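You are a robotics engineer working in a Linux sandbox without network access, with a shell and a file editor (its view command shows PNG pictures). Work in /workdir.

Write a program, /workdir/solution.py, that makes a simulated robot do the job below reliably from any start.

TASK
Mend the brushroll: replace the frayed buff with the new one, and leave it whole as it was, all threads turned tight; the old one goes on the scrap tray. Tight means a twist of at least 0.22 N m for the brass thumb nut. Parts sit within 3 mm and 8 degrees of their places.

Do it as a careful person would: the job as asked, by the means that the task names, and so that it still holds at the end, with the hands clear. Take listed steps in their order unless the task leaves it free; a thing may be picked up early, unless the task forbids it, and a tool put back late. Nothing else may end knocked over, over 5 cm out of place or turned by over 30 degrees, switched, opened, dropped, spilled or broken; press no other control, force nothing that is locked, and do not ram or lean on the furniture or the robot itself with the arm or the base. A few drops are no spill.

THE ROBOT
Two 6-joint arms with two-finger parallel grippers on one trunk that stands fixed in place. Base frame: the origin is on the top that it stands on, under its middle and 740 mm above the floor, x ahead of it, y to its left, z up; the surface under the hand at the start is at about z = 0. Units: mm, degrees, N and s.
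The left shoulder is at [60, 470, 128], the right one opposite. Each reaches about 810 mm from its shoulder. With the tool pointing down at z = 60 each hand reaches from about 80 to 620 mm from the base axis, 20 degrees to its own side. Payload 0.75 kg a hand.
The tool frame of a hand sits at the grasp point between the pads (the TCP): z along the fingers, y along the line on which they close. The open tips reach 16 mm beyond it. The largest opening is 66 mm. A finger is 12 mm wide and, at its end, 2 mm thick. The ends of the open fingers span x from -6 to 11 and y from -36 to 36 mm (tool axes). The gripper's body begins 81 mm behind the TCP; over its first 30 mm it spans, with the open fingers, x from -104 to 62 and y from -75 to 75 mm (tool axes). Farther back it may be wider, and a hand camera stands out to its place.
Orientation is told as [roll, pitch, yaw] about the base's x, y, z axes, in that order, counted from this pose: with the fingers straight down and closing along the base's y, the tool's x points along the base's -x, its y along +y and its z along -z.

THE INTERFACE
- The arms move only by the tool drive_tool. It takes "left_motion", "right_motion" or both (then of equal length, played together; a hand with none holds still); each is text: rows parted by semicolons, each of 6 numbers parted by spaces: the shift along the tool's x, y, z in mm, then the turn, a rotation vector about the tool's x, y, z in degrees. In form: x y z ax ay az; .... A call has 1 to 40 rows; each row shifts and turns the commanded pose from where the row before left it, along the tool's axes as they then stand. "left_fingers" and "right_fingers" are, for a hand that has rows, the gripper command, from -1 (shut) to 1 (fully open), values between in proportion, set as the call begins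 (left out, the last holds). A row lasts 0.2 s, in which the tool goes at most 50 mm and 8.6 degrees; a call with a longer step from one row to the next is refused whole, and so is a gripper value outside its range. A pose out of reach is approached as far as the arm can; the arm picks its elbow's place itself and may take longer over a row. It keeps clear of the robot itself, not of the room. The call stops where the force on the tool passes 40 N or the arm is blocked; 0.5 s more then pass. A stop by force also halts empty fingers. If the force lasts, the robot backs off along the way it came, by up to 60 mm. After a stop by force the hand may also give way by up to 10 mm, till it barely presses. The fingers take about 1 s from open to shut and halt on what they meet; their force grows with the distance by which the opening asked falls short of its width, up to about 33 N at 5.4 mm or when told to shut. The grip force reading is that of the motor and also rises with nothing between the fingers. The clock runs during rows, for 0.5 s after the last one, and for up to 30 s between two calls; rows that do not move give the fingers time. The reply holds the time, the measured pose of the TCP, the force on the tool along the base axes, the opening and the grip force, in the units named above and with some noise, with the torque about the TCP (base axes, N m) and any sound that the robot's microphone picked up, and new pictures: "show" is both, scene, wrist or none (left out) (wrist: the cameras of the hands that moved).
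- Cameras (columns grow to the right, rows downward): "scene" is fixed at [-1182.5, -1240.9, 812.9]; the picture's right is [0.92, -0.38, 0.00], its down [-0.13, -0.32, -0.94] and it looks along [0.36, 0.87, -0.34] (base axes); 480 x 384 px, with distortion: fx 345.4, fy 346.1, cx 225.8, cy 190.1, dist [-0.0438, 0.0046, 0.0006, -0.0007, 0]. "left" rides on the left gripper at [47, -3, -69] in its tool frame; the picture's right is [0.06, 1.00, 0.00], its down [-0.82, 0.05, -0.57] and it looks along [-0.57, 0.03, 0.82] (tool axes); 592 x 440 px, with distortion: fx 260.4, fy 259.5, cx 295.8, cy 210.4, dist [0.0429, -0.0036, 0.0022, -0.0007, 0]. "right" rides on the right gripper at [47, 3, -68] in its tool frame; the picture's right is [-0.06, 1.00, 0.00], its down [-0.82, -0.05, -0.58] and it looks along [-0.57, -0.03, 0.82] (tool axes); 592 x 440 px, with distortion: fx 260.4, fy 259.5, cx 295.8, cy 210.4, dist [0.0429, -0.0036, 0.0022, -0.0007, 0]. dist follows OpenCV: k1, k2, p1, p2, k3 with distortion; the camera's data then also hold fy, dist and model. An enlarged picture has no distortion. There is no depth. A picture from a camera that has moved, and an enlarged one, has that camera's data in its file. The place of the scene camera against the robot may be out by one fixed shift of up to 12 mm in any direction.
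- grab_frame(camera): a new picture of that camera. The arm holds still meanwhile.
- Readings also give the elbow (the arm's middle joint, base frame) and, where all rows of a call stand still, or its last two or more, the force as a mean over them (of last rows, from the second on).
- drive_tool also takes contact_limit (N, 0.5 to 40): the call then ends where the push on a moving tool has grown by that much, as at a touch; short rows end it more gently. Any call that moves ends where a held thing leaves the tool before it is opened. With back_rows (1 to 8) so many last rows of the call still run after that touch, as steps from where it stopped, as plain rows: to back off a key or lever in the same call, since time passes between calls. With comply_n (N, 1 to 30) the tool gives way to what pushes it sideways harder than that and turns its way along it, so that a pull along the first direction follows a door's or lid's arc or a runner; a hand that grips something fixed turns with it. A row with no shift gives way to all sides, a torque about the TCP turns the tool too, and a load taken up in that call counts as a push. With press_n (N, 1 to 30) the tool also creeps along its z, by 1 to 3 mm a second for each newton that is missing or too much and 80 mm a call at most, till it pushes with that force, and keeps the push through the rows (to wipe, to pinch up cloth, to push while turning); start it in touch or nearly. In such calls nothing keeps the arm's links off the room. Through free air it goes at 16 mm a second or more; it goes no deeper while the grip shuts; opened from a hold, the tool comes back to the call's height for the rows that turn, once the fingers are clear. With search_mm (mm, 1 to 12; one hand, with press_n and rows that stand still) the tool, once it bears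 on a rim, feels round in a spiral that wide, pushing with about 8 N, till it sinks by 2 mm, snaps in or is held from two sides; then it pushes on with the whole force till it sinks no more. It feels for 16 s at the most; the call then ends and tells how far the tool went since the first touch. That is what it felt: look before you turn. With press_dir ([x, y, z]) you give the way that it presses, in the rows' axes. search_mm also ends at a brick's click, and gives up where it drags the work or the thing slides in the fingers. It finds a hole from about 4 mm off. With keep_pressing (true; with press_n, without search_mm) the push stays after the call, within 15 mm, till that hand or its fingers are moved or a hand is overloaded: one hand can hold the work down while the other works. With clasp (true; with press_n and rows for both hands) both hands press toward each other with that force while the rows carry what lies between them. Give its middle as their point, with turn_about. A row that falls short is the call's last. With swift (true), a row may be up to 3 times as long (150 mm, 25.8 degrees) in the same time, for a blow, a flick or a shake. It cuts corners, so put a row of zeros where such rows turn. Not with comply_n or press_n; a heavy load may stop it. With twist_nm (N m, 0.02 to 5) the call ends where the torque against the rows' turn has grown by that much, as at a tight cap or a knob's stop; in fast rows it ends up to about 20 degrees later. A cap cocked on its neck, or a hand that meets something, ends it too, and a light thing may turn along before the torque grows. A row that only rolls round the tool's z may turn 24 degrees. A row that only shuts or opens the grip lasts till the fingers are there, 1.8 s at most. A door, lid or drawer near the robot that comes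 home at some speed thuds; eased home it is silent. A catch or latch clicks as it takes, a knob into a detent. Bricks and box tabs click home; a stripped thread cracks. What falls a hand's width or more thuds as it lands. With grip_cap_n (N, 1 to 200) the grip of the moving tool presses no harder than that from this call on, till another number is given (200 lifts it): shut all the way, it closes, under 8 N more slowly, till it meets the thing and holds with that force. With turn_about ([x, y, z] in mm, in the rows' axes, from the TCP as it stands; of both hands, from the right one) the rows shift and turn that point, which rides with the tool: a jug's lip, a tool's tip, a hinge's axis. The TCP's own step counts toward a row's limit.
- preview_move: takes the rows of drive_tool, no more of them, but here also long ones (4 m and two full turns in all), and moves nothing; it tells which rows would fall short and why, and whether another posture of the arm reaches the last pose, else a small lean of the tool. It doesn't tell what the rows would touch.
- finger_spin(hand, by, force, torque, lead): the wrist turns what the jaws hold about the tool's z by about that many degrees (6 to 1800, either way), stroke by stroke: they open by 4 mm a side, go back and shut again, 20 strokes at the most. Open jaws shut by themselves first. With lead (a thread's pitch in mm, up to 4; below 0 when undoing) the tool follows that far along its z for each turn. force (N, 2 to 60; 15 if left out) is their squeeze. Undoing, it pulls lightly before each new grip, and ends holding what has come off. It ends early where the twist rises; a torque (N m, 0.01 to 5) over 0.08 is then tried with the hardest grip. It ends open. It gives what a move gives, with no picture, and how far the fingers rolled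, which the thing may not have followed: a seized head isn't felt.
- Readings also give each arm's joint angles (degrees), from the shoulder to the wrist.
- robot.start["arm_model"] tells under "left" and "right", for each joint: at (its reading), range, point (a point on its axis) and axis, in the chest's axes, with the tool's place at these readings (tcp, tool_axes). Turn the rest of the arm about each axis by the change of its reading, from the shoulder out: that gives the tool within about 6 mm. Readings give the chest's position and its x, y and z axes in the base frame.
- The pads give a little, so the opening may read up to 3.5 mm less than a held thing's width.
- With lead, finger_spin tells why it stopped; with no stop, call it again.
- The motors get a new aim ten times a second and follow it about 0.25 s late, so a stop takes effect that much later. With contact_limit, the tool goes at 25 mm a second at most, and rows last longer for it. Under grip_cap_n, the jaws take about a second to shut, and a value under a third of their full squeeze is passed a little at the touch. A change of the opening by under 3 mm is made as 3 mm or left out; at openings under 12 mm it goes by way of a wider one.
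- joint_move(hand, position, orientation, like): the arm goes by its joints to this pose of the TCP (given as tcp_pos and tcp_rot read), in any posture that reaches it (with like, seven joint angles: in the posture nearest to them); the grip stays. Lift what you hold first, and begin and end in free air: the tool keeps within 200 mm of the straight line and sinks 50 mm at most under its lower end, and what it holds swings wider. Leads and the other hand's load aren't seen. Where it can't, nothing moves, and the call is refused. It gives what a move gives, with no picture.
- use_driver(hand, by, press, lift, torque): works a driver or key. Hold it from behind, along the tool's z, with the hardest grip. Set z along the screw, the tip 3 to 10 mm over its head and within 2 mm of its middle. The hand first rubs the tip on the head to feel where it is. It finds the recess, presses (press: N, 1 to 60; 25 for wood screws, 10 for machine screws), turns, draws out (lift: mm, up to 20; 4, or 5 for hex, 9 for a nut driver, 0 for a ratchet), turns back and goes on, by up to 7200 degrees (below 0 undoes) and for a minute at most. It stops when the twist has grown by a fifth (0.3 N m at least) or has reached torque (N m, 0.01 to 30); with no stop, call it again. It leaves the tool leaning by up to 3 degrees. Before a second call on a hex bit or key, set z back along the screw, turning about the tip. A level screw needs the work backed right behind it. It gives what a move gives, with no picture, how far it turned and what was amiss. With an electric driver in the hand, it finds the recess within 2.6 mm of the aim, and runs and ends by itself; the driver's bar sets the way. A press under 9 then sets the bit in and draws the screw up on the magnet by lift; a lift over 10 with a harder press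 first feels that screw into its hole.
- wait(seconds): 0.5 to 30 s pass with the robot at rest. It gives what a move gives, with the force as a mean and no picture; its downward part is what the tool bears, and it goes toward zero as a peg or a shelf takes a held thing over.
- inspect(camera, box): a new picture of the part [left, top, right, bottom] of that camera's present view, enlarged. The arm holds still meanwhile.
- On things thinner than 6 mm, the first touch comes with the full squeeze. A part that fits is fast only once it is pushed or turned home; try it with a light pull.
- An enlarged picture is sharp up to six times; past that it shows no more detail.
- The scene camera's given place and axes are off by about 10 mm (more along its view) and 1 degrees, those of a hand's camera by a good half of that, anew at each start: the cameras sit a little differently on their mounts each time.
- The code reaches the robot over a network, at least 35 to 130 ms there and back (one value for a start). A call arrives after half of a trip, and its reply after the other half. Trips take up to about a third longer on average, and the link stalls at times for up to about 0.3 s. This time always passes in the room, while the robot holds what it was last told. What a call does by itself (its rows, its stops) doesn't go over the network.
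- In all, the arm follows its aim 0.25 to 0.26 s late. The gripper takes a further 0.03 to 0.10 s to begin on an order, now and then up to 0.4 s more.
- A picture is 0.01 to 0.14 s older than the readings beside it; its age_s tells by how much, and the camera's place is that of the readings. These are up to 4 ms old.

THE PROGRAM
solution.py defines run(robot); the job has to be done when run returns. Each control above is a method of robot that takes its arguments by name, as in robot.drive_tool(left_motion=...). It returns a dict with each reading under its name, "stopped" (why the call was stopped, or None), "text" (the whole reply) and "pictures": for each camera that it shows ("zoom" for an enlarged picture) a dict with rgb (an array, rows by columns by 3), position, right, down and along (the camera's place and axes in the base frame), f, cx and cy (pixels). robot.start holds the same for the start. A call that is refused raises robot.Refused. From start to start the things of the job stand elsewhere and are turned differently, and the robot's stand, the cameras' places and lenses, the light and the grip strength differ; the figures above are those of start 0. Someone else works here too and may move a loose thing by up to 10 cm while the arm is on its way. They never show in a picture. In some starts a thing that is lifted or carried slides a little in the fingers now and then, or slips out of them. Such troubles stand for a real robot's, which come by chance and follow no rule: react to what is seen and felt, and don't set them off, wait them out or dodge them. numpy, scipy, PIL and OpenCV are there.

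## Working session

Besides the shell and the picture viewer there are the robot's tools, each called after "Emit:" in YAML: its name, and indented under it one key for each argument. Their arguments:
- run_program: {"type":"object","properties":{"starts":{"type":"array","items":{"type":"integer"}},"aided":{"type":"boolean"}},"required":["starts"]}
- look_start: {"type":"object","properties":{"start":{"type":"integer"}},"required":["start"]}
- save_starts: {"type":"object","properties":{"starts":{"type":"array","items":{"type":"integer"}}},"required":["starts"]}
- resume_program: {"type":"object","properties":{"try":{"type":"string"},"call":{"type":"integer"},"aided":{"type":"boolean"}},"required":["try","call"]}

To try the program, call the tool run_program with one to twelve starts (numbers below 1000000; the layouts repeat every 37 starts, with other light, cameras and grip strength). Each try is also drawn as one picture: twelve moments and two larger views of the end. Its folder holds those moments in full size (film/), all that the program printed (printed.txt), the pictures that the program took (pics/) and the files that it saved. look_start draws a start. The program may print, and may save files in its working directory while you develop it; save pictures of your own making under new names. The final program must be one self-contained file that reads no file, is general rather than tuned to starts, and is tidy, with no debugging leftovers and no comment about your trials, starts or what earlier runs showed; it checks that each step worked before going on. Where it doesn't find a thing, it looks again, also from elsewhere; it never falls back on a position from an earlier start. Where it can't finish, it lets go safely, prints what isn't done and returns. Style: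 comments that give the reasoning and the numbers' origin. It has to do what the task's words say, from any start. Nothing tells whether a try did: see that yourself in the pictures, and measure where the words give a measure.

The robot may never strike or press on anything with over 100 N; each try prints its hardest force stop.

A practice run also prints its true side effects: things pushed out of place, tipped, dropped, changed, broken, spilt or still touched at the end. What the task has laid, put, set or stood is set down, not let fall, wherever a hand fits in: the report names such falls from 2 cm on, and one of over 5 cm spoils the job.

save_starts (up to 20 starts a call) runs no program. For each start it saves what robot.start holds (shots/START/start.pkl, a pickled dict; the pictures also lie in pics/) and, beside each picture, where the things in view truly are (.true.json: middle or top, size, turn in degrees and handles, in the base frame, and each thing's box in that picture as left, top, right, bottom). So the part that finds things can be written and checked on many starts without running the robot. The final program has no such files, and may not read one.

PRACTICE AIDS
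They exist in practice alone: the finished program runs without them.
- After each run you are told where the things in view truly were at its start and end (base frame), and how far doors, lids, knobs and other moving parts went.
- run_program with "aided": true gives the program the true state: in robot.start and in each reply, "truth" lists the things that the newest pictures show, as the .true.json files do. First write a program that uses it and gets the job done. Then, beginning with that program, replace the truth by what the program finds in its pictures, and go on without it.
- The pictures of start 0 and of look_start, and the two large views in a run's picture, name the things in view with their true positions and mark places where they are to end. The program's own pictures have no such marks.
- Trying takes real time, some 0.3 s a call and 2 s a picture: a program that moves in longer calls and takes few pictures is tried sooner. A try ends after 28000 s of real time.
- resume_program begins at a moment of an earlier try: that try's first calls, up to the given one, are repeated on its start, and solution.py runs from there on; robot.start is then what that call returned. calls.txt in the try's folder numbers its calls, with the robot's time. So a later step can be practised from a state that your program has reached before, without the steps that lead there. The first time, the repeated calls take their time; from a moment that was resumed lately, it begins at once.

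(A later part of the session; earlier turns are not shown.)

```bash
cd /workdir && cat src/b_calib.py src/c_arm.py
```

```text
# ---------------------------------------------------------------- the table, and calibration on its grain

MAP_ORIGIN = np.array([0.0, -520.0])
MAP_SHAPE = (480, 1040)              # 1 mm cells: the top between the robot and the leaflets


def map_points(z=0.0):
    x, y = np.meshgrid(np.arange(MAP_SHAPE[0]) + MAP_ORIGIN[0], np.arange(MAP_SHAPE[1]) + MAP_ORIGIN[1], indexing="ij")
    return np.stack([x, y, np.full_like(x, z)], -1)


def disc(radius):
    return cv2.getStructuringElement(cv2.MORPH_ELLIPSE, (2 * radius + 1, 2 * radius + 1))


def tint(rgb):
    """Log ratios red/green and green/blue: nearly free of the light's strength."""
    g = np.log(rgb.astype(np.float32) + 6)
    return np.stack([g[..., 0] - g[..., 1], g[..., 1] - g[..., 2]], -1)


def bare_wood(top, seen):
    """Cells of a top view that have the table's colour, which is the commonest warm one in it."""
    soft = cv2.GaussianBlur(top, (0, 0), 1.5)
    t, light = tint(soft), soft.max(-1)
    warm = seen & (light > 45) & (t[..., 0] > 0.06) & (t[..., 0] < 0.6) & (t[..., 1] > 0.08) & (t[..., 1] < 0.9)
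    if warm.sum() < 500:
        return warm
    usual = np.median(t[warm], 0)
    near = warm & (abs(t[..., 0] - usual[0]) < 0.16) & (abs(t[..., 1] - usual[1]) < 0.25)
    return near & (light > 0.35 * np.median(light[warm]))


def grain(view):
    """The wood's fine pattern as seen from above, and where whole patches of it are in view."""
    points = map_points()
    top, seen = view.sample(points)
    seen &= np.linalg.norm(points - view.p, axis=-1) < 1.55 * view.p[2]
    level = np.log(top.astype(np.float32).mean(-1) + 5)
    pattern = cv2.GaussianBlur(level, (0, 0), 1.1) - cv2.GaussianBlur(level, (0, 0), 4.5)
    wood = cv2.morphologyEx(bare_wood(top, seen).astype(np.uint8), cv2.MORPH_CLOSE, disc(2))
    return pattern, cv2.erode(wood, np.ones((41, 41), np.uint8), borderValue=0)


def match_grain(a, b, reach, most=120):
    """Table points that look alike in two top views, up to reach mm apart."""
    half, edge = 16, 16 + reach
    both = (a[1] & b[1])[edge:-edge - 1:12, edge:-edge - 1:12]
    cells = np.argwhere(both) * 12 + edge
    pairs = []
    for x, y in cells[::max(1, len(cells) // most)]:
        score = cv2.matchTemplate(b[0][x - edge:x + edge + 1, y - edge:y + edge + 1],
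                                  a[0][x - half:x + half + 1, y - half:y + half + 1], cv2.TM_CCOEFF_NORMED)
        u, v = np.unravel_index(score.argmax(), score.shape)
        if score[u, v] > 0.6 and min(u, v) > 0 and max(u, v) < 2 * reach:
            pairs.append([x, y, x + u - reach + peak(*score[u - 1:u + 2, v]), y + v - reach + peak(*score[u, v - 1:v + 2])])
    return np.array(pairs).reshape(-1, 2, 2) + MAP_ORIGIN


def peak(left, middle, right):
    """Offset of the top of the parabola through three samples."""
    return 0.5 * (left - right) / np.minimum(left - 2 * middle + right, -1e-9)


# Expected size of an arm's errors: six joint zeros (degrees), then the camera's seat (mm, degrees).
ERROR_SPREAD = np.array([0.4, 0.5, 0.5, 3, 3, 3, 4, 4, 4, 0.7, 0.7, 0.7])
READING_SPREAD = np.array([0.2, 0.2, 0.2, 0.04, 0.04, 0.04])


def calibrate(arms, views, reaches):
    """Fit the arms' errors so that all views agree on where the table's grain lies.

    Each view may also depart a little from its arm's model, as readings do.
    Returns the median disagreement in mm, and the number of matches of each arm."""
    first = 12 * len(arms)
    spread = np.r_[np.tile(ERROR_SPREAD, len(arms)), np.tile(READING_SPREAD, len(views))]
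    x = np.r_[np.concatenate([arm.errors for arm in arms]), np.zeros(6 * len(views))]

    def camera(k):
        """Pose of view k and its derivative by all unknowns."""
        view, i, j = views[k], 12 * arms.index(views[k].arm), first + 6 * k
        p, R = view.arm.camera_pose(view.q, x[i:i + 12])
        D = np.zeros((6, len(x)))
        for n, step in enumerate(np.eye(12) * 0.01):
            p1, R1 = view.arm.camera_pose(view.q, x[i:i + 12] + step)
            D[:, i + n] = np.r_[p1 - p, rotvec(R1 @ R.T)] / 0.01
        D[:, j:j + 6] = np.eye(6)
        return p + x[j:j + 3], rot(x[j + 3:j + 6]) @ R, D

    def ground(cam, rays):
        p, R, _ = cam
        arm_of = rays @ R.T
        arm_of *= -p[2] / arm_of[:, 2:]
        slide = np.eye(3)[None, :2] - (arm_of[:, :2] / arm_of[:, 2:])[:, :, None] * UP
        return (p + arm_of)[:, :2], np.concatenate([slide, np.radians(np.cross(arm_of[:, None], slide))], 2).reshape(-1, 6)

    for reach in reaches:
        tops = [grain(view) for view in views]
        links = []
        for i in range(len(views)):
            for j in range(i):
                pairs = match_grain(tops[i], tops[j], reach)
                if len(pairs) >= 6:
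                    rays = [(np.c_[pairs[:, n], np.zeros(len(pairs))] - views[k].p) @ views[k].R for n, k in enumerate((i, j))]
                    links.append((i, j, *rays))
        if not links:
            return np.inf, [0] * len(arms)
        for scale in np.geomspace(reach / 4, 0.3, 10):
            cams = [camera(k) for k in range(len(views))]
            H, g, misses = np.diag(spread ** -2.0), x / spread ** 2, []
            for i, j, rays_i, rays_j in links:
                (a, Ja), (b, Jb) = ground(cams[i], rays_i), ground(cams[j], rays_j)
                misses.append(np.linalg.norm(a - b, axis=1))
                weight = np.repeat(1 / (1 + (misses[-1] / scale) ** 2) ** 2, 2) / 0.4 ** 2
                J, D = np.c_[Ja, -Jb], np.r_[cams[i][2], cams[j][2]]
                H += D.T @ (J.T * weight @ J) @ D
                g += D.T @ (J.T * weight @ (a - b).ravel())
            x -= np.linalg.solve(H, g)
        for k, view in enumerate(views):
            view.p, view.R, _ = camera(k)
    for n, arm in enumerate(arms):
        arm.errors = x[12 * n:12 * n + 12].copy()
    counts = [sum(int((m < 0.6).sum()) for (i, j, *_), m in zip(links, misses) if arm in (views[i].arm, views[j].arm)) for arm in arms]
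    return float(np.median(np.concatenate(misses))), counts


# ---------------------------------------------------------------- one arm

STRETCH = 594.0                      # shoulder to wrist with the elbow still a little bent (links of 306 and 300 mm)
HAND = 200.0                         # wrist to TCP
OPEN = 66.0
CRUISE = 182.0                       # TCP height at which a held part passes 25 mm over the spindle
SLACK = np.array([0.3, 0.6, 0.45, 0.6, 0.5, 0.45])   # degrees by which friction typically holds each joint back


class Arm:
    """One arm, moved and read in true (calibrated) poses."""

    def __init__(self, robot, name):
        self.robot, self.name = robot, name
        self.side = 1 if name == "left" else -1
        self.chain = Chain(robot.start["arm_model"][name], np.array(robot.start["chest position"]))
        self.shoulder = self.chain.points[1]
        self.errors = np.zeros(12)
        self.read(robot.start)
        self.aim = self.q.copy()         # the commanded joint angles; rows count from them
        self.lags = np.array([-SLACK, SLACK])   # command less reading after a move down, and up, each joint's scale
        self.load = 0.0                  # radius of what the hand holds
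        picture = robot.start["pictures"][name]
        p, R = self.chain.pose(self.q)
        self.mount = (R.T @ (picture["position"] - p),
                      R.T @ nearest_rotation(np.c_[picture["right"], picture["down"], picture["along"]]))
        self.lens = View(self, picture)

    def read(self, reply):
        get = lambda key: np.array(reply[f"{self.name}_{key}"])
        self.q = self.chain.angles(get("tcp_pos"), from_rpy(get("tcp_rot")), get("joint angles")[MOVING])[0]
        self.force, self.torque, self.width = get("wrist_force"), get("torque"), float(get("width"))
        self.reply, self.squeeze = reply, float(get("gripper_force"))  #D
        return reply

    def camera_pose(self, q, errors):
        p, R = self.chain.pose(q + errors[:6])
        return p + R @ (self.mount[0] + errors[6:9]), R @ rot(errors[9:]) @ self.mount[1]

    def pose(self, q=None):
        return self.chain.pose((self.q if q is None else q) + self.errors[:6])

    def facing(self, p):
        """The yaw at which the wrist is untwisted over p."""
        return bearing(p - self.shoulder)

    def ceiling(self, p):
        """The greatest height that the TCP reaches over p with the fingers down."""
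        return np.sqrt(np.maximum(STRETCH ** 2 - ((p - self.shoulder)[..., :2] ** 2).sum(-1), 0)) + self.shoulder[2] - HAND

    def joints_for(self, p, R):
        near = self.aim + self.errors[:6]
        near[5] += self.side * (self.twist(p, R) - self.twist(*self.pose(self.aim)))
        return self.chain.angles(np.asarray(p, float), R, near)[0] - self.errors[:6]

    def twist(self, p, R):
        return wrap(yaw_of(R) - self.facing(p))

    def rows(self, start, end):
        """Rows from one posture to another, each with the posture at its end; halved till the robot allows them."""
        (p0, R0), (p, R) = self.chain.pose(start), self.chain.pose(end)
        row = np.r_[R0.T @ (p - p0), rotvec(R0.T @ R)]
        if np.linalg.norm(row[:3]) < 49 and np.linalg.norm(row[3:]) < (8.5 if abs(row[:5]).max() > 0.05 else 23.9):
            return [(" ".join(f"{v:.4f}" for v in row), end)]
        return self.rows(start, (start + end) / 2) + self.rows((start + end) / 2, end)

    def play(self, joints, opening=None, **options):
        """Drive through these postures. Returns why the robot stopped short, or None."""
        if opening is not None:
            options[f"{self.name}_fingers"] = float(np.clip(2 * opening / OPEN - 1, -1, 1))
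        rows = [row for start, end in zip([self.aim] + joints, joints) for row in self.rows(start, end)]
        for first in range(0, len(rows), 40):
            texts, ends = zip(*rows[first:first + 40])
            stopped = self.read(self.robot.drive_tool(**{f"{self.name}_motion": "; ".join(texts)}, **options))["stopped"]
            self.aim = np.array(self.q if stopped else ends[-1])
            if stopped:
                st(self, 'STOPPED')  #D
                if self.load and "left the tool" in stopped:
                    raise Mishap("the hand felt its load go")
                return stopped
        return None

    def line(self, p, R, step, start):
        """Joint angles along the straight way to a pose; the wrist turns the way that its range allows."""
        p0, R0 = self.pose(start)
        p, twist = np.asarray(p, float), (self.twist(p0, R0), self.twist(p, R))
        lean = [rotvec(down(yaw_of(M)).T @ M) for M in (R0, R)]
        turn = abs(twist[1] - twist[0]) + abs(wrap(self.facing(p) - self.facing(p0))) + np.linalg.norm(lean[1] - lean[0])
        n = int(max(1, np.ceil(np.linalg.norm(p - p0) / step), np.ceil(turn / 8)))
        joints, q = [], start + self.errors[:6]
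        for share in np.arange(1, n + 1) / n:
            point = p0 + share * (p - p0)
            axes = down(self.facing(point) + np.interp(share, (0, 1), twist)) @ rot(lean[0] + share * (lean[1] - lean[0]))
            q, reached = self.chain.angles(point, axes, q)
            if not reached:
                raise Trouble(f"{point.round()} is out of the {self.name} arm's reach")
            joints.append(q - self.errors[:6])
        return joints

    def go(self, p, R, step=35.0):
        joints = self.line(p, R, step, self.aim)
        if self.play(joints + joints[-1:]):
            raise Mishap(f"the {self.name} arm was stopped on its way")

    def travel(self, p, R, height=CRUISE):
        """Up, across above everything, and down. Far out, where the arm can't be that high, it slopes."""
        start, R0 = self.pose(self.aim)
        corners = [(start, R0), (p, R)] if flat(p - start) > 15 or abs(wrap(yaw_of(R) - yaw_of(R0))) > 10 else []
        joints = [self.aim]
        for (end, axes), order in zip(corners, (1, -1)):
            top = max(height, end[2])
            span = np.sqrt(STRETCH ** 2 - (top + HAND - self.shoulder[2]) ** 2)
            inner = self.shoulder + heading(self.facing(end)) * min(span, flat(end - self.shoulder))
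            for point in [at(end, max(end[2], min(top, self.ceiling(end)))), at(inner, top)][::order]:
                joints += self.line(point, axes, 35, joints[-1])
        joints += self.line(p, R, 25, joints[-1])
        if self.play(joints[1:] + joints[-1:]):
            raise Mishap(f"the {self.name} arm was stopped on its way")

    def settle(self, p, R, within):
        """Come to rest at a pose.

        The joints stick and slip by about half a degree, so small corrections fail. The last 12 mm
        are driven again and again instead, each joint's command leading by the lag that it has shown."""
        self.go(p + 12 * UP, R)
        goal = self.joints_for(p, R)
        way = np.where(goal - self.aim > 0.05, 1, -1)
        run_up = way * np.maximum(abs(goal - self.aim), 1.5 * SLACK)
        onward, backward = ((way + 1) // 2, range(6)), ((1 - way) // 2, range(6))
        for attempt in range(12):
            self.play([goal - run_up + self.lags[backward]] * 2)
            if attempt:
                self.lags[backward] += (goal - run_up - self.q) / min(attempt, 2)
            self.play([goal - share * run_up + self.lags[onward] for share in (1, 0.7, 0.45, 0.25, 0.1, 0)])
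            self.lags[onward] += np.clip(goal - self.q, -1, 1) / min(attempt + 1, 3)
            miss = self.pose()[0] - p
            if flat(miss) < within * (1 + 0.08 * attempt) and abs(miss[2]) < 2.5:
                break
        log('  settled', attempt, miss, to_rpy(self.pose()[1]), self.lags.ravel())  #D

    def glide(self, p, R, step=5.0, push=8.0):
        """Move straight and without leaning, in steps that are corrected from the readings.

        It gives up once it has fallen behind under a force of push N. Returns the mm that it fell short."""
        way = unit(p - self.pose()[0])
        joints = self.line(p, R, step, self.q)
        change = joints[-1] - self.q
        lead = np.where(abs(change) > 0.4, np.where(change > 0, self.lags[1], self.lags[0]), self.lags.mean(0))
        for q in joints + joints[-1:] * 3:
            self.play([(self.aim + q + lead) / 2, q + lead])
            behind = (self.pose(q)[0] - self.pose()[0]) @ way
            st(self, '   glide')  #D
            if (behind > 2 and -self.force @ way > push) or (q is joints[-1] and behind < 1.5):
                break
            lead += 0.5 * np.clip(np.where(abs(q - self.q) > 0.5 * SLACK, q - self.q, 0), -1, 1)
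        return (p - self.pose()[0]) @ way

    def roll(self, degrees, rate=20.0, **options):
        """Turn the hand about its axis, anticlockwise from above, at rate degrees a row."""
        n = int(np.ceil(abs(degrees) / rate))
        return self.play([self.aim + np.eye(6)[5] * self.side * degrees * k / n for k in range(1, n + 1)], **options)

    def shut(self, force, width=0.0):
        self.play([self.aim], width, grip_cap_n=force)

    def open(self, width=OPEN):
        self.play([self.aim], width)
        self.load = 0.0

    def look(self):
        return seen_by(View(self, self.robot.grab_frame(camera=self.name)["pictures"][self.name]))  #D
        return View(self, self.robot.grab_frame(camera=self.name)["pictures"][self.name])

    def zoom(self, point, size):
        """An enlarged picture of what lies within size mm of a point."""
        lens = self.lens
        lens.p, lens.R = self.camera_pose(self.q, self.errors)
        u, v = lens.project(point)
        half = max(size * lens.f[0] / max((point - lens.p) @ lens.R[:, 2], 40), 40)
        h, w = lens.rgb.shape[:2]
        box = [int(np.clip(u - half, 0, w - 60)), int(np.clip(v - half, 0, h - 60)),
               int(np.clip(u + half, 60, w)), int(np.clip(v + half, 60, h))]
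        return seen_by(View(self, self.robot.inspect(camera=self.name, box=box)["pictures"]["zoom"]))  #D
        return View(self, self.robot.inspect(camera=self.name, box=box)["pictures"]["zoom"])
```

```bash
cd /workdir && cat src/d_vision.py src/e_table.py
```

```text
# ---------------------------------------------------------------- the parts, and their poses in close pictures

class Part:
    """A round part. rims and seams are the radii of the edges and of the thin dark lines on its top face."""

    def __init__(self, name, seat, height, width, grip, rims, seams=()):
        self.name, self.seat, self.height, self.width, self.grip = name, seat, height, width, grip
        self.top, self.rims, self.seams = seat + height, rims, seams


# Sizes in mm as measured on the brushroll; seat is the height of a part's underside on the spindle.
NUT = Part("thumb nut", 115, 19, 33, 25, (4.25, 16.6))
FLANGE = Part("flange", 103, 12, 41, 20, (20.8,))
RING = Part("tan ring", 85, 18, 53, 15, (9.05, 13.4, 22.35))
OLD = Part("frayed buff", 67, 18, 52, 15, (26.85,), (13.9, 20.85))
NEW = Part("new buff", 67, 18, 52, 15, (26.85,), (13.9, 20.85))
TIP = Part("spindle's tip", 130, 0, 6, 0, (3.0,))


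class Face:
    """A round face as seen: centre, normal, the share of its outlines that was found, and a side of its square hole."""

    def __init__(self, centre, normal, share=1.0, side=None):
        self.centre, self.normal, self.share, self.side = centre, normal, share, side

    def moved(self, p, R):
        return Face(p + R @ self.centre, R @ self.normal, self.share, R @ self.side)

    def tilt(self):
        return np.degrees(np.arctan2(flat(self.normal), abs(self.normal[2])))


def plane_axes(normal):
    u = unit(np.cross(np.eye(3)[abs(normal).argmin()], normal))
    return np.array([u, np.cross(normal, u)])


def rectified(view, centre, normal, half, cell):
    """The picture as seen square on to a plane: colours (root scale, evening out the grain), validity, points."""
    steps = np.arange(-round(half / cell), round(half / cell) + 1) * cell
    points = centre + np.stack(np.meshgrid(steps, steps, indexing="ij"), -1) @ plane_axes(normal)
    pixels = cell * view.f[0] / np.linalg.norm(centre - view.p)
    colours, seen = view.sample(points, cv2.GaussianBlur(np.sqrt(view.rgb.astype(np.float32) + 4), (0, 0), max(0.5 * pixels, 0.8)))
    return colours, seen, points


def edge_field(colours, seen, faint=0.12):
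    """Edge directions as complex numbers of twice the angle, of size 1 at clear edges whatever the contrast."""
    a, b = np.gradient(cv2.GaussianBlur(colours, (0, 0), 0.8), axis=(0, 1))
    energy = (a * a + b * b).mean(-1)
    field = np.dstack([(a * a - b * b).mean(-1), (2 * a * b).mean(-1), energy])
    field = cv2.GaussianBlur(field * cv2.erode(seen.astype(np.uint8), disc(4))[..., None], (0, 0), 1.0)
    return (field[..., 0] + 1j * field[..., 1]) / (field[..., 2] + faint ** 2)


def correlate(field, kernel):
    return sum(cv2.filter2D(part(field).astype(np.float32), -1, part(kernel).astype(np.float32), borderType=cv2.BORDER_CONSTANT)
               for part in (np.real, np.imag))


def circle_kernel(radii, cell):
    """Correlated with an edge field, this gives 1 at the centre of perfect circles."""
    n = int(max(radii) / cell) + 3
    z = np.add.outer(np.arange(-n, n + 1), 1j * np.arange(-n, n + 1))
    weight = sum(np.exp(-0.5 * (abs(z) - r / cell) ** 2) / np.sqrt(r) for r in radii)
    return weight / weight.sum() * np.exp(2j * np.angle(z))


def outline_points(view, image, part, centre, normal, reach):
    """Rays to the strongest edge (or darkest line) across each of the part's circles, with their radii."""
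    angles = np.radians(np.arange(0, 360, 5))
    spokes = np.c_[np.cos(angles), np.sin(angles)] @ plane_axes(normal)
    steps = np.arange(-reach - 0.3, reach + 0.31, 0.05)
    rays, radii = [], []
    for radius in part.rims + part.seams:
        points = centre + spokes[:, None] * (radius + steps)[:, None]
        colours, seen = view.sample(points, image)
        before, after = colours[:, :-12] - colours[:, 6:-6], colours[:, 12:] - colours[:, 6:-6]
        strength = (before + after).mean(-1) if radius in part.seams else np.linalg.norm(colours[:, 9:-3] - colours[:, 3:-9], axis=-1)
        best = strength.argmax(1)
        good = seen.all(1) & (best > 0) & (best < strength.shape[1] - 1) & (strength.max(1) > 0.25)
        rays.append(points[good, best[good] + 6] - view.p)
        radii.append(np.full(good.sum(), radius))
    return np.concatenate(rays), np.concatenate(radii)


def fit_face(view, part, centre, normal, depth, tilt):
    """Fit the circles to the picture; depth (mm) and tilt (degrees) say how unsure the given plane is."""
    image = cv2.GaussianBlur(np.sqrt(view.rgb.astype(np.float32) + 4), (0, 0), 1.0)
    axes, sight = plane_axes(normal), unit(centre - view.p)

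    def pose(x):
        return centre + x[:2] @ axes + x[2] * sight, rot(x[3:] @ axes) @ normal

    def misses(x):
        c, n = pose(x)
        return np.linalg.norm(view.p + rays * ((c - view.p) @ n / (rays @ n))[:, None] - c, axis=1) - radii

    x = np.zeros(5)
    for reach in (1.6, 1.0, 0.7):
        rays, radii = outline_points(view, image, part, *pose(x), reach * min(1, part.width / 12))
        if len(rays) < 12:
            return Face(centre, normal, 0.0)
        x = least_squares(lambda x: np.r_[misses(x), 0.4 * x[2:] / [depth, tilt, tilt]], x, loss="soft_l1", f_scale=0.15).x
    return Face(*pose(x), (abs(misses(x)) < 0.45).sum() / (72 * len(part.rims + part.seams)))


def square_side(view, face, inner=3.5, outer=8.3):
    """Direction of a side of the square hole: the commonest edge direction, taken modulo 90 degrees, round the centre."""
    colours, seen, points = rectified(view, face.centre, face.normal, outer + 1, 0.1)
    distance = np.linalg.norm(points - face.centre, axis=-1)
    edges = edge_field(colours, seen, 0.2)[(distance > inner) & (distance < outer)]
    angles = np.arange(0, 90, 0.25)
    votes = np.exp(-0.5 * (wrap(np.degrees(np.angle(edges))[:, None] / 2 - angles, 90) / 4) ** 2).T @ abs(edges)
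    return heading(angles[votes.argmax()])[:2] @ plane_axes(face.normal)


def find_face(view, part, centre, normal=UP, reach=12.0, depth=3.0, tilt=3.0):
    """The part's top face within reach mm of where it is expected, or None."""
    radii, cell = part.rims + part.seams, 0.2 if part is TIP else 0.4
    best = (-1.0, None)
    for shift in np.arange(-(depth // 3), depth // 3 + 1) * 3:
        colours, seen, points = rectified(view, centre + shift * normal, normal, reach + max(radii) + 2, cell)
        score = correlate(edge_field(colours, seen), circle_kernel(radii, cell))
        score[np.linalg.norm(points - centre - shift * normal, axis=-1) > reach] = -1
        best = max(best, (score.max(), points.reshape(-1, 3)[score.argmax()]), key=lambda found: found[0])
    face = fit_face(view, part, best[1], normal, depth, tilt)
    face.score = best[0]
    face.side = square_side(view, face)
    return face


# ---------------------------------------------------------------- what lies where on the table

CELL = 2.0
BASE_RADIUS, BASE_HEIGHT = 72.0, 20.0    # the stand's red foot
TRAY_SIZE = 100.0


def share_in(mask, kernel):
    return cv2.filter2D(mask.astype(np.float32), -1, (kernel / kernel.sum()).astype(np.float32), borderType=cv2.BORDER_CONSTANT)


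def band(inner, outer, yaw=None):
    """Kernel of the cells between two circles or, with a yaw, two squares (half sizes in mm)."""
    steps = np.arange(-45, 46) * CELL
    z = np.add.outer(steps, 1j * steps)
    if yaw is not None:
        z = z * np.exp(-1j * np.radians(yaw))
    size = abs(z) if yaw is None else np.maximum(abs(z.real), abs(z.imag))
    return (size >= inner) & (size <= outer)


class Table:
    """The median of many views, laid on the level of the parts' tops.

    Colours are taken relative to the wood's in each view, which cancels the light and the camera's cast."""

    def __init__(self, views, level=18.0):
        x, y = np.meshgrid(np.arange(-100, 540, CELL), np.arange(-700, 900, CELL), indexing="ij")
        self.points = np.stack([x, y, np.full_like(x, level)], -1)
        layers = np.full((len(views), *x.shape, 3), np.inf, np.float32)
        for layer, view in zip(layers, views):
            top, seen = view.sample(self.points, cv2.GaussianBlur(view.rgb, (0, 0), 0.8))
            seen &= view.past_fingers(self.points) & (np.linalg.norm(self.points - view.p, axis=-1) < 1.9 * view.p[2])
            wood = bare_wood(top, seen)
            if wood.sum() > 500:
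                layer[seen] = np.log((top[seen] + 6.0) / (np.median(top[wood], 0) + 6.0))
        count = np.isfinite(layers[..., 0]).sum(0)
        middle = np.take_along_axis(np.sort(layers, 0), (np.maximum(count - 1, 0) // 2)[None, ..., None], 0)[0]
        # The trunk and the two arms' feet stand on the table too.
        self.seen = (count > 0) & (np.hypot(x, y) > 75) & (np.hypot(x - 50, abs(y) - 470) > 125)
        self.colour = colour = np.where(self.seen[..., None], middle, 0)
        self.light = colour.mean(-1)
        redder, yellower = colour[..., 0] - colour[..., 1], colour[..., 1] - colour[..., 2]
        red, grey = (redder - yellower > 0.45) & (redder > 0.1), (redder < -0.1) & (yellower < -0.12)
        # The leaflets stand in a row at the far side: a white band wider than anything else, and all behind it.
        wide = cv2.morphologyEx(share_in(grey, np.ones((3, 91))), cv2.MORPH_DILATE, np.ones((7, 99))) > 0.85
        self.paper = np.maximum.accumulate(wide & (x > 360), 0) | (x > 520)
        self.red, self.grey = red & ~self.paper, grey & ~self.paper
        self.white = self.grey & (self.light > 0.2)
        self.wood = self.seen & (abs(redder) < 0.14) & (abs(yellower) < 0.18) & (abs(self.light + 0.2) < 0.65)

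    def distance_to(self, p):
        return np.linalg.norm((self.points - p)[..., :2], axis=-1)

    def peaks(self, score, least, most=1):
        """The places of the best scores, at least 50 mm apart."""
        found = []
        while len(found) < most and score.max() > least:
            found.append(self.points.reshape(-1, 3)[score.argmax()])
            score = np.where(self.distance_to(found[-1]) < 50, -np.inf, score)
        return found

    def stands(self):
        self.score = share_in(self.red, band(36, BASE_RADIUS)) - share_in(self.red, band(BASE_RADIUS + 2, BASE_RADIUS + 14))  #D
        return self.peaks(share_in(self.red, band(36, BASE_RADIUS)) - share_in(self.red, band(BASE_RADIUS + 2, BASE_RADIUS + 14)), 0.45)

    def trays(self):
        """A grey square with no wood in it, but wood round it."""
        metal = np.where(self.seen & ~self.paper, 0.7 * self.grey + 0.3 * (~self.wood & ~self.red), 0.4)
        half = TRAY_SIZE / 2
        score = np.max([share_in(metal, band(half - 16, half, yaw)) - share_in(metal, band(half + 3, half + 13, yaw))
                        for yaw in range(0, 90, 10)], 0)
        self.score = score  #D
        return self.peaks(score, 0.55)

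    def blobs(self, mask, radius, least, most):
        """Patches of about a part's size."""
        score = share_in(mask, band(0, radius - 2)) - share_in(mask, band(radius + 5, radius + 15))
        self.score = score  #D
        return self.peaks(score, least, most)
```

```bash
cd /workdir && cat src/f_job.py
```

```text
# ---------------------------------------------------------------- the job

# Where the left hand looks from at first (x, y, z, yaw, lean), the right one mirrored: the views
# cover the table, and differ enough in height and turn for the calibration to tell the errors apart.
SURVEY = [(300, 250, 270, 0, 0), (270, 130, 250, 0, 0), (150, 150, 260, 0, 0), (150, 250, 200, -40, -10),
          (230, 200, 190, -85, 5), (220, 130, 195, -30, 15), (200, 180, 220, 40, -12), (210, 60, 260, -110, 0)]


def swing(a, b):
    """The smallest rotation that takes the unit vector a to b."""
    axis = np.cross(a, b)
    return rot(axis / max(np.linalg.norm(axis), 1e-9) * np.degrees(np.arctan2(np.linalg.norm(axis), a @ b)))


class Job:
    def __init__(self, robot):
        self.arms = [Arm(robot, "left"), Arm(robot, "right")]
        self.spots = {}                  # where loose parts lie

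    # ---- looking

    def park(self, arm):
        home = np.array([230, arm.side * 380, 280.0])
        if np.linalg.norm(arm.pose(arm.aim)[0] - home) > 5:
            arm.travel(home, down(0))

    def engage(self, arm):
        """One hand works at a time; the other keeps out of its way."""
        self.park(self.arms[arm.side > 0])
        return arm

    def nearest(self, *places):
        return max(self.arms, key=lambda arm: min(arm.ceiling(p) - p[2] for p in places))

    def survey(self):
        views = []
        for arm in self.arms:
            self.engage(arm)
            for x, y, z, yaw, lean in SURVEY:
                arm.go(np.array([x, arm.side * y, z]), down(arm.side * yaw, lean))
                views.append(arm.look())
        return views

    def get_bearings(self):
        views = self.survey()
        miss, matches = calibrate(self.arms, views, (30, 8, 3))
        log('calib', miss, matches, *[a.errors for a in self.arms]); resave(views)  #D
        self.table = Table(views)
        self.axis = at(self.table.stands()[0], 0)
        self.tray = at(self.table.trays()[0], 0)
        log('stand', self.axis, 'tray', self.tray)  #D

    def crowding(self, arm, p, yaw):
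        """How far (mm) the gripper would come inside a safe distance from the stand, the trunk or the leaflets."""
        ahead, left = heading(yaw), heading(yaw + 90)

        def gap(centre):
            d = centre - p
            return np.hypot(max(d @ ahead - 104, -75 - d @ ahead, 0), max(abs(d @ left) - 75, 0))

        corners = [p + 115 * ahead + side * 85 * left for side in (-1, 0, 1)]
        paper = self.table.points[self.table.paper]
        over = max(corner[0] - paper[abs(paper[:, 1] - corner[1]) < CELL, 0].min() - 20 for corner in corners)
        return max(over, 0) + max(60 - gap(np.zeros(3)), 0) + (max(45 - gap(self.axis), 0) if p[2] < 70 else 0)

    def best_yaw(self, arm, p, yaws=None):
        """Of these yaws the least twisted one that leaves the gripper room."""
        yaws = arm.facing(p) + np.arange(-150, 151, 10) if yaws is None else yaws
        return min(yaws, key=lambda yaw: 8 * self.crowding(arm, p, yaw) + abs(wrap(yaw - arm.facing(p))))

    def hover(self, arm, point, ahead=8.0):
        """Bring the camera close over a point, with the TCP this far past it."""
        z = max(point[2] + 45, 165 if flat(point - self.axis) < 170 else 0)
        z = min(z, arm.ceiling(point) - 5)
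        yaws = [yaw for yaw in arm.facing(point) + np.arange(-150, 151, 10) if arm.ceiling(point + ahead * heading(yaw)) >= z]
        yaw = self.best_yaw(arm, at(point, z), yaws)
        arm.travel(at(point, z) + ahead * heading(yaw), down(yaw))

    def sight(self, arm, part, centre, reach=25.0):
        self.hover(arm, centre)
        view = arm.zoom(centre, reach + part.width / 2)
        face = find_face(view, part, centre, reach=reach)
        lf('sight', view, part, face)  #D
        if face.share < 0.5:
            raise Mishap(f"the {part.name} is not to be seen")
        return face

    def in_hand(self, arm, part):
        """The held part's top face, in the tool's frame."""
        p, R = arm.pose()
        if abs(arm.width - part.width) > 6:
            raise Mishap(f"the {part.name} is not in the hand")
        guess = self.held.moved(p, R)
        view = arm.zoom(guess.centre, 8 + part.width / 2)
        if part.seams:
            # A buff is squashed to the jaws' width; stretching space across the jaws makes it round again.
            squash = R @ np.diag([1, 1 - max(55.3 - arm.width, 0) / 95, 1]) @ R.T
            view.p, view.R = p + np.linalg.solve(squash, view.p - p), squash @ view.R
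        face = find_face(view, part, guess.centre, guess.normal, 10, 6, 8)
        self.held = face.moved(-R.T @ p, R.T)
        self.held.score = face.score; lf('hand', view, part, self.held)  #D
        if face.share < 0.5:
            raise Mishap(f"the {part.name} sits badly in the hand")

    def find_tip(self, arm):
        tip = at(self.axis, TIP.top)
        self.hover(arm, tip, 42)
        view = arm.zoom(tip, 22)
        face = find_face(view, TIP, tip, reach=18, depth=0.1, tilt=0.1)
        lf('tip', view, TIP, face)  #D
        self.axis = at(face.centre, 0)
        return bearing(face.side)

    # ---- handling

    def grip(self, arm, part, face):
        bite = min(part.height - 3, 13)
        p = face.centre + (16 - bite) * UP
        R = down(self.best_yaw(arm, p))
        arm.travel(p + (bite + 16) * UP, R)
        arm.settle(p + (bite + 4) * UP, R, 1.3)
        if face.centre[2] < 50:
            view = arm.zoom(face.centre, 8 + part.width / 2)
            again = find_face(view, part, face.centre, reach=3)
            lf('again', view, part, again)  #D
            if again.share < 0.4:
                raise Mishap(f"the {part.name} has been moved")
        if arm.glide(p, R, 6) > 4:
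            raise Mishap(f"the fingers met something beside the {part.name}")
        arm.shut(part.grip, 51.5 if part.seams else 0)
        if abs(arm.width - part.width) > 4:
            arm.open()
            raise Mishap(f"the {part.name} is not in the hand")
        st(arm, 'gripped ' + part.name)  #D
        p, R = arm.pose()
        self.held, arm.load = face.moved(-R.T @ p, R.T), part.width / 2

    def rise(self, arm, by, step=8.0, push=12.0):
        p, R = arm.pose()
        return arm.glide(p + by * UP, R, step, push)

    def placing(self, part, bottom, yaw):
        """The tool's pose that has the held part level, with its underside's middle at a point."""
        R = down(yaw) @ swing(self.held.normal, -UP)
        return bottom + part.height * UP - R @ self.held.centre, R

    def set_down(self, arm, part, spot):
        yaw = self.best_yaw(arm, spot + 20 * UP)
        arm.travel(*self.placing(part, spot + 35 * UP, yaw))
        self.in_hand(arm, part)
        arm.glide(*self.placing(part, spot - 2 * UP, yaw), 10, 5)
        st(arm, 'set down ' + part.name)  #D
        self.let_go(arm, part, spot + part.height * UP)

    def free_spot(self, arms):
        """Bare wood, well clear of everything, as near the stand as may be."""
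        table = self.table
        taken = ~cv2.morphologyEx(table.wood.astype(np.uint8), cv2.MORPH_CLOSE, disc(5)).astype(bool)
        for p, radius in [(self.tray, 70)] + [(spot, 27) for spot in self.spots.values()]:
            taken |= table.distance_to(p) < radius
        room = cv2.distanceTransform((~taken).astype(np.uint8), cv2.DIST_L2, 5) * CELL
        away, (x, y) = table.distance_to(self.axis), np.moveaxis(table.points, -1, 0)[:2]
        cost = away + 3 * np.maximum(165 - away, 0) + 8 * np.maximum(58 - room, 0) + 2 * np.maximum(x - 320, 0)
        cost += 3 * np.maximum(170 - np.hypot(x, y), 0)
        for arm in arms:
            cost += np.where(arm.ceiling(table.points) > 60, np.maximum(200 - arm.ceiling(table.points), 0), np.inf)
        cost[(room < 40) | (away < 115) | (y > 240)] = np.inf
        spots = table.peaks(-cost, -np.inf)
        if not spots:
            raise Trouble("there is no free place on the table")
        return at(spots[0], 0)

    def take_off(self, arm, part, face):
        self.grip(arm, part, face)
        if self.rise(arm, TIP.top + 6 + part.height - face.centre[2], 5, 6 if part is NUT else 12) > 5:
            arm.open()
            raise Mishap(f"the {part.name} does not come off")

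    def put_on(self, arm, part):
        square = self.find_tip(arm)
        self.in_hand(arm, part)
        tip = at(self.axis, TIP.top)
        yaw = self.best_yaw(arm, tip, square - bearing(self.placing(part, tip, 0)[1] @ self.held.side) + np.arange(0, 360, 90))
        arm.go(*self.placing(part, tip + 18 * UP, yaw))
        arm.settle(*self.placing(part, tip + 4 * UP, yaw), 0.9)
        for turn in (0, 4, -4):
            short = arm.glide(*self.placing(part, at(tip, part.seat), yaw + turn))
            st(arm, 'put on %s short %.1f' % (part.name, short))  #D
            if short < 4:
                break
        else:
            self.rise(arm, TIP.top + 6 - part.seat - short, 5)
            raise Mishap(f"the {part.name} does not go down the spindle")
        self.let_go(arm, part, at(tip, part.top))

    def let_go(self, arm, part, top):
        arm.open()
        self.spots[part] = top
        self.rise(arm, 25, 13)

    def unscrew(self, arm):
        face = self.sight(arm, NUT, at(self.axis, NUT.top))
        self.axis = at(face.centre, 0)
        self.grip(arm, NUT, face)
        arm.roll(150 - arm.side * arm.aim[5])
        for stroke in range(8):
            arm.open(46)
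            arm.roll(-300, 23)
            arm.shut(25)
            arm.roll(300)
            st(arm, 'stroke')  #D
        self.let_go(arm, NUT, at(self.axis, NUT.top + 7))

    def screw_on(self, arm):
        self.find_tip(arm)
        self.in_hand(arm, NUT)
        tip = at(self.axis, TIP.top)
        yaw = self.best_yaw(arm, tip)
        arm.go(*self.placing(NUT, tip + 18 * UP, yaw))
        arm.settle(*self.placing(NUT, tip + 2 * UP, yaw), 0.5)
        short = arm.glide(*self.placing(NUT, at(tip, 120), yaw), 3, 5)
        st(arm, 'nut on, short %.1f' % short)  #D
        if short > 6:
            self.rise(arm, 15)
            raise Mishap("the thumb nut does not go on the stud")
        arm.roll(-150 - arm.side * arm.aim[5])
        arm.play([arm.q + arm.lags.mean(0)])
        arm.open(46)
        self.spots[NUT] = at(self.axis, NUT.top)
        arm.glide(at(self.axis, 139), arm.pose()[1])
        for stroke in range(12):
            arm.roll(150 - arm.side * arm.aim[5], 23)
            arm.shut(10)
            stopped = arm.roll(-300, 10, twist_nm=0.15)
            st(arm, 'run down')  #D
            if stopped:
                break
            arm.open(46)
        twists = []
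        while len(twists) < 14 and sum(twist > 0.35 for twist in twists) < 2:
            arm.shut(200)
            arm.roll(-6, 6)
            twists.append(arm.torque[2])
            st(arm, 'burst')  #D
            arm.open(40)
        log('twists', twists)  #D
        self.let_go(arm, NUT, at(self.axis, NUT.top))

    def locate(self, part):
        spot = self.spots[part]
        if flat(spot - self.axis) < 15:
            arm = self.engage(self.nearest(self.axis))
            return arm, self.sight(arm, part, at(self.axis, spot[2]), 12)
        arm = self.nearest(self.axis)
        arm = self.engage(arm if arm.ceiling(spot) > 70 else self.nearest(spot))
        try:
            return arm, self.sight(arm, part, spot)
        except Mishap:
            self.hover(arm, at(spot, 150))
            face = find_face(arm.look(), part, at(spot, part.height), reach=110, depth=1)
            self.spots[part] = face.centre
            raise

    def move(self, part, goal):
        arm = None
        for attempt in range(6):
            try:
                if arm and arm.load:
                    try:
                        self.in_hand(arm, part)
                    except Mishap:
                        arm.look()  #D
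                        arm.open()
                        self.rise(arm, 50, 25)
                        arm.look()  #D
                        raise Trouble("dropped")
                else:
                    arm, face = self.locate(part)
                    if flat(face.centre - self.axis) < 15:
                        self.take_off(arm, part, face)
                    else:
                        self.grip(arm, part, face)
                        self.rise(arm, 20, 10)
                if goal == "aside":
                    return self.set_down(arm, part, self.free_spot([arm]))
                if goal == "tray" and arm.ceiling(self.tray) > 70:
                    return self.set_down(arm, part, self.tray + 2 * UP)
                if goal == "spindle" and arm is self.nearest(self.axis):
                    self.screw_on(arm) if part is NUT else self.put_on(arm, part)
                    return self.locate(part)
                self.set_down(arm, part, self.free_spot(self.arms))
                if goal == "tray":
                    arm = self.engage(self.nearest(self.tray))
                    self.grip(arm, part, self.sight(arm, part, self.spots[part]))
                    self.rise(arm, 20, 10)
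            except Mishap as mishap:
                log('MISHAP', mishap)  #D
        raise Trouble(f"the {part.name} could not be moved")

    def work(self):
        self.get_bearings()
        self.spots[NEW] = min(self.table.blobs(self.table.white, 27, 0.7, 4), key=lambda p: flat(p - self.axis))
        self.unscrew(self.engage(self.nearest(self.axis)))
        for part in (FLANGE, RING, OLD):
            self.spots[part] = at(self.axis, part.top)
        for part in (NUT, FLANGE, RING):
            self.move(part, "aside")
        self.move(OLD, "tray")
        for part in (NEW, RING, FLANGE, NUT):
            self.move(part, "spindle")
        for arm in self.arms:
            self.park(arm)


def run(robot):
    robot = Spy(robot)  #D
    Job(robot).work()
```

```bash
cd /workdir && cat dbg.py && cat elib.py && cat e20.py && cat lg rl show.py summ.py && ls runs | tail -40
```

```text
import pickle, time, builtins, os
np.set_printoptions(precision=2, suppress=True, linewidth=190)
LOG=open('log.txt','w'); COUNT=[0,0]; REPLAY=None
def log(*a): builtins.print(*a,file=LOG,flush=True)
def v1(v): return '['+' '.join('%.1f'%x for x in v)+']'
def st(a,tag=''):
    p,R=a.pose(); log(tag,'c%d t=%.0f'%(COUNT[1],a.reply['clock']),a.name[0],v1(p),v1(to_rpy(R)),'F',v1(a.force),'Tz',a.torque[2],'w',a.width,a.squeeze,'lag',v1(a.aim-a.q),a.reply['stopped'] or '',a.reply.get('sound') or '')
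def seen_by(v):
    COUNT[0]+=1; name='v%03d'%COUNT[0]; v.tag=name
    pickle.dump(dict(rgb=v.rgb,f=v.f,centre=v.centre,dist=v.dist,p=v.p,R=v.R,tool=v.tool(),width=v.width,load=v.load),open(name+'.pkl','wb'))
    return v
def resave(views):
    for v in views: pickle.dump(dict(rgb=v.rgb,f=v.f,centre=v.centre,dist=v.dist,p=v.p,R=v.R,tool=v.tool(),width=v.width,load=v.load),open(v.tag+'.pkl','wb'))
def lf(tag,v,part,f): log('  SEE',tag,v.tag,part.name,v1(f.centre),'n',f.normal,'share %.2f score %.2f side %.1f'%(f.share,getattr(f,'score',0),wrap(bearing(f.side),90)))
KEY=('brushroll stand','buff','frayed buff','tan bristle ring','clamping flange','brass thumb nut','scrap tray')
class Spy:
    "counts calls, logs sounds and (when aided) every change of the true state"
    def __init__(s,r):
        s.r=r; s.Refused=r.Refused; s.last={}; s.old=open('/workdir/runs/%s/replies.pkl'%REPLAY[0],'rb') if REPLAY else None
        s.start=pickle.load(s.old) if REPLAY else r.start; s.out=open('replies.pkl','wb'); s.note(s.start)
    def note(s,rep):
        pickle.dump(rep,s.out); s.out.flush()
        for t in rep.get('truth') or []:
            if t['name'] in KEY:
                k=(t['centre'],t['yaw'],t['tilt'])
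                if s.last.get(t['name'])!=k: s.last[t['name']]=k; log('      TRUE',t['name'],*k)
        for l in rep.get('text','').splitlines():
            if any(w in l.lower() for w in ('sound','heard','short','left the','microphone')): log('      TEXT c%d'%COUNT[1],l[:300])
    def __getattr__(s,n):
        def f(**k):
            COUNT[1]+=1; rep=pickle.load(s.old) if REPLAY and COUNT[1]<=REPLAY[1] else getattr(s.r,n)(**k); s.note(rep); return rep
        return f
def guarded(f):
    def g(robot):
        try: f(robot)
        except Exception as e:
            import traceback; log(traceback.format_exc()); builtins.print('CRASH',repr(e))
    return g
DIRS={(241,79):(13,63),(341,73):(-56,4),(251,100):(-2,1),(226,92):(10,-38),(188,-56):(40,78),(321,9):(-22,39),(249,141):(-34,34)}
def rel(robot):
    s=robot.last['brushroll stand']; b=robot.last.get('buff'); n=robot.last['brass thumb nut']
    return (s, np.array(n[0][:2])-s[0][:2], b, round(flat(np.array(s[0])-b[0]),1) if b else None)
def begin(robot):
    robot=Spy(robot); j=Job(robot); j.get_bearings()
    a=j.engage(j.nearest(j.axis)); b=j.arms[a.side>0]
    f=j.sight(a,NUT,at(j.axis,NUT.top),30); ax=at(f.centre,0); a.look()
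    c=robot.last['brushroll stand'][0]; k,d=min(DIRS.items(),key=lambda kv:flat(np.array(kv[0])-c[:2]))
    if flat(np.array(k)-c[:2])>5: d=(np.array(robot.last['buff'][0])-c)[:2] if 'buff' in robot.last else -f.normal[:2]
    d=unit(np.r_[d,0.]); log('=====',COUNT,d)
    return robot,j,a,b,ax,d
def run(robot):
    robot,j,a,b,ax,d=begin(robot)
    def rep(tag): a.look(); log('REL',tag,round(a.reply['clock']-t0),*rel(robot),v1(a.force),a.width)
    v=a.zoom(at(ax,140),40); f=find_face(v,NUT,at(ax,143),reach=25,depth=12,tilt=10); lf('== nut',v,NUT,f)
    ax=j.axis=at(f.centre-124*f.normal,0)
    views=[]; top=at(ax,min(250,a.ceiling(ax)-5))
    for t in (-120,0,120):
        a.travel(top,down(a.facing(ax)+t)); views.append(a.look())
    T=Table(views); r=T.distance_to(ax); m=T.white&(r>70)&(r<100)
    m=cv2.morphologyEx(m.astype(np.uint8),cv2.MORPH_OPEN,disc(1))>0
    z=(T.points[m]-ax)[:,:2]; ang=np.degrees(np.arctan2(z[:,1],z[:,0])); A=np.arange(0,360,3); votes=(abs(wrap(ang[:,None]-A))<18).sum(0)
    out=heading(A[votes.argmax()]); log('== white',m.sum(),votes.max(),out,d)
    out=d
    a=j.engage(j.nearest(at(ax+170*out,20)))
    a.travel(at(ax+50*out,min(165,a.ceiling(ax+50*out)-3)),down(j.best_yaw(a,at(ax+60*out,165),bearing(out)+np.array([90,180,270]))))
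    v=a.zoom(at(ax+72*out,20),55); f=find_face(v,NEW,at(ax+72*out,20),reach=28,depth=2); lf('== buff',v,NEW,f)
    out=unit(at(f.centre-ax,0)); dist=flat(f.centre-ax); log('== d',dist,rel(robot)[-1])
    yaw=min((bearing(out),bearing(-out)),key=lambda y:abs(wrap(y-a.facing(ax))))
    R=rot(30*np.cross(UP,out))@down(yaw); P=at(ax+max(dist,78)*out,7)-R@[2.5,0,16]
    a.travel(P+15*out+40*UP,R); a.glide(P,R,8); st(a,'== down'); log('#####',COUNT); a.shut(20); t0=a.reply['clock']; rep('shut')
    for k in range(1,9):
        a.go(P+out*8*k,R,1.0); rep('pull')
        if flat(a.pose()[0]-P)>45: break
    a.open(); a.go(a.pose()[0]+30*UP+10*out,R); rep('open')
#!/bin/bash
# lg rundir [regex-to-drop]
grep -v "${2:-TRUE\|glide\|stroke}" /workdir/runs/$1/log.txt | sed 's/ lag \[[^]]*\]//; s/\(settled [0-9]* \[[^]]*\]\).*/\1/; s/  */ /g' | cut -c1-150
#!/bin/bash
for d in /workdir/runs/$1*; do echo $d; grep "REL\|##\|==\|STOP" $d/log.txt | sed 's/\.0\b//g; s/[(),]//g; s/REL//'; done
import sys,pickle,cv2,numpy as np
# show.py out rundir cols scale n...
out,d,cols,sc=sys.argv[1],sys.argv[2],int(sys.argv[3]),float(sys.argv[4]); ims=[]
for n in sys.argv[5:]:
    dd=d
    if ':' in n: dd,n=n.split(':'); dd=d+dd
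    i=pickle.load(open(f'{dd}/v{int(n):03d}.pkl','rb'))['rgb'][:,:,::-1]; i=cv2.resize(i,None,fx=sc,fy=sc,interpolation=cv2.INTER_AREA)
    cv2.putText(i,dd.split('start')[-1]+':'+n,(3,14),0,.5,(0,255,0),1); ims.append(i)
H=max(i.shape[0] for i in ims);W=max(i.shape[1] for i in ims); M=np.zeros((-(-len(ims)//cols)*H,cols*W,3),np.uint8)
for k,i in enumerate(ims): M[k//cols*H:k//cols*H+i.shape[0],k%cols*W:k%cols*W+i.shape[1]]=i
cv2.imwrite(out,M)
import json,pickle,sys,numpy as np
def things(s):
    out={}
    for c in ('scene','left','right'):
        for x in json.load(open(f'shots/{s}/pics/000_{c}.true.json'))['things']:
            out[(x['name'],tuple(x['centre']))]=x
    return list(out.values())
if __name__=='__main__':
  for s in range(37):
    t=things(s)
    g=lambda n:[x for x in t if x['name']==n]
    st=g('brushroll stand')[0]; b=g('buff'); tr=g('scrap tray'); fb=g('frayed buff'); lf=g('brushroll leaflet')
    f=lambda x:(x[0]['centre'],x[0]['tilt'],x[0]['foot_top_z']) if x else None
    print(s,'stand',f([st]),'buff',f(b),'d=%.0f'%np.hypot(b[0]['centre'][0]-st['centre'][0],b[0]['centre'][1]-st['centre'][1]) if b else '','tray',tr[0]['centre'][:2],'fr',fb[0]['centre'][2] if fb else None,'leaf',lf[0]['centre'][:2] if lf else None)
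  names={}
  for s in range(37):
    for x in things(s): names.setdefault(x['name'],[]).append(x['centre']+x['size'])
  for n,v in names.items():
    v=np.array(v); print(n,len(v),v.min(0)[:3],v.max(0)[:3],v[0,3:])
020_start4
021_start4
022_start4
023_start2
024_start1
024_start3
024_start5
024_start6
025_start0
025_start2
025_start22
026_start0
026_start22
026_start30
027_start30
028_start11
028_start22
028_start26
029_start22
029_start26
029_start32
030_start22
030_start23
030_start30
031_start2
031_start22
031_start26
031_start31
031_start32
031_start39
031_start59
031_start63
031_start68
031_start69
032_start0
032_start2
032_start20
032_start27
032_start35
032_start9
```

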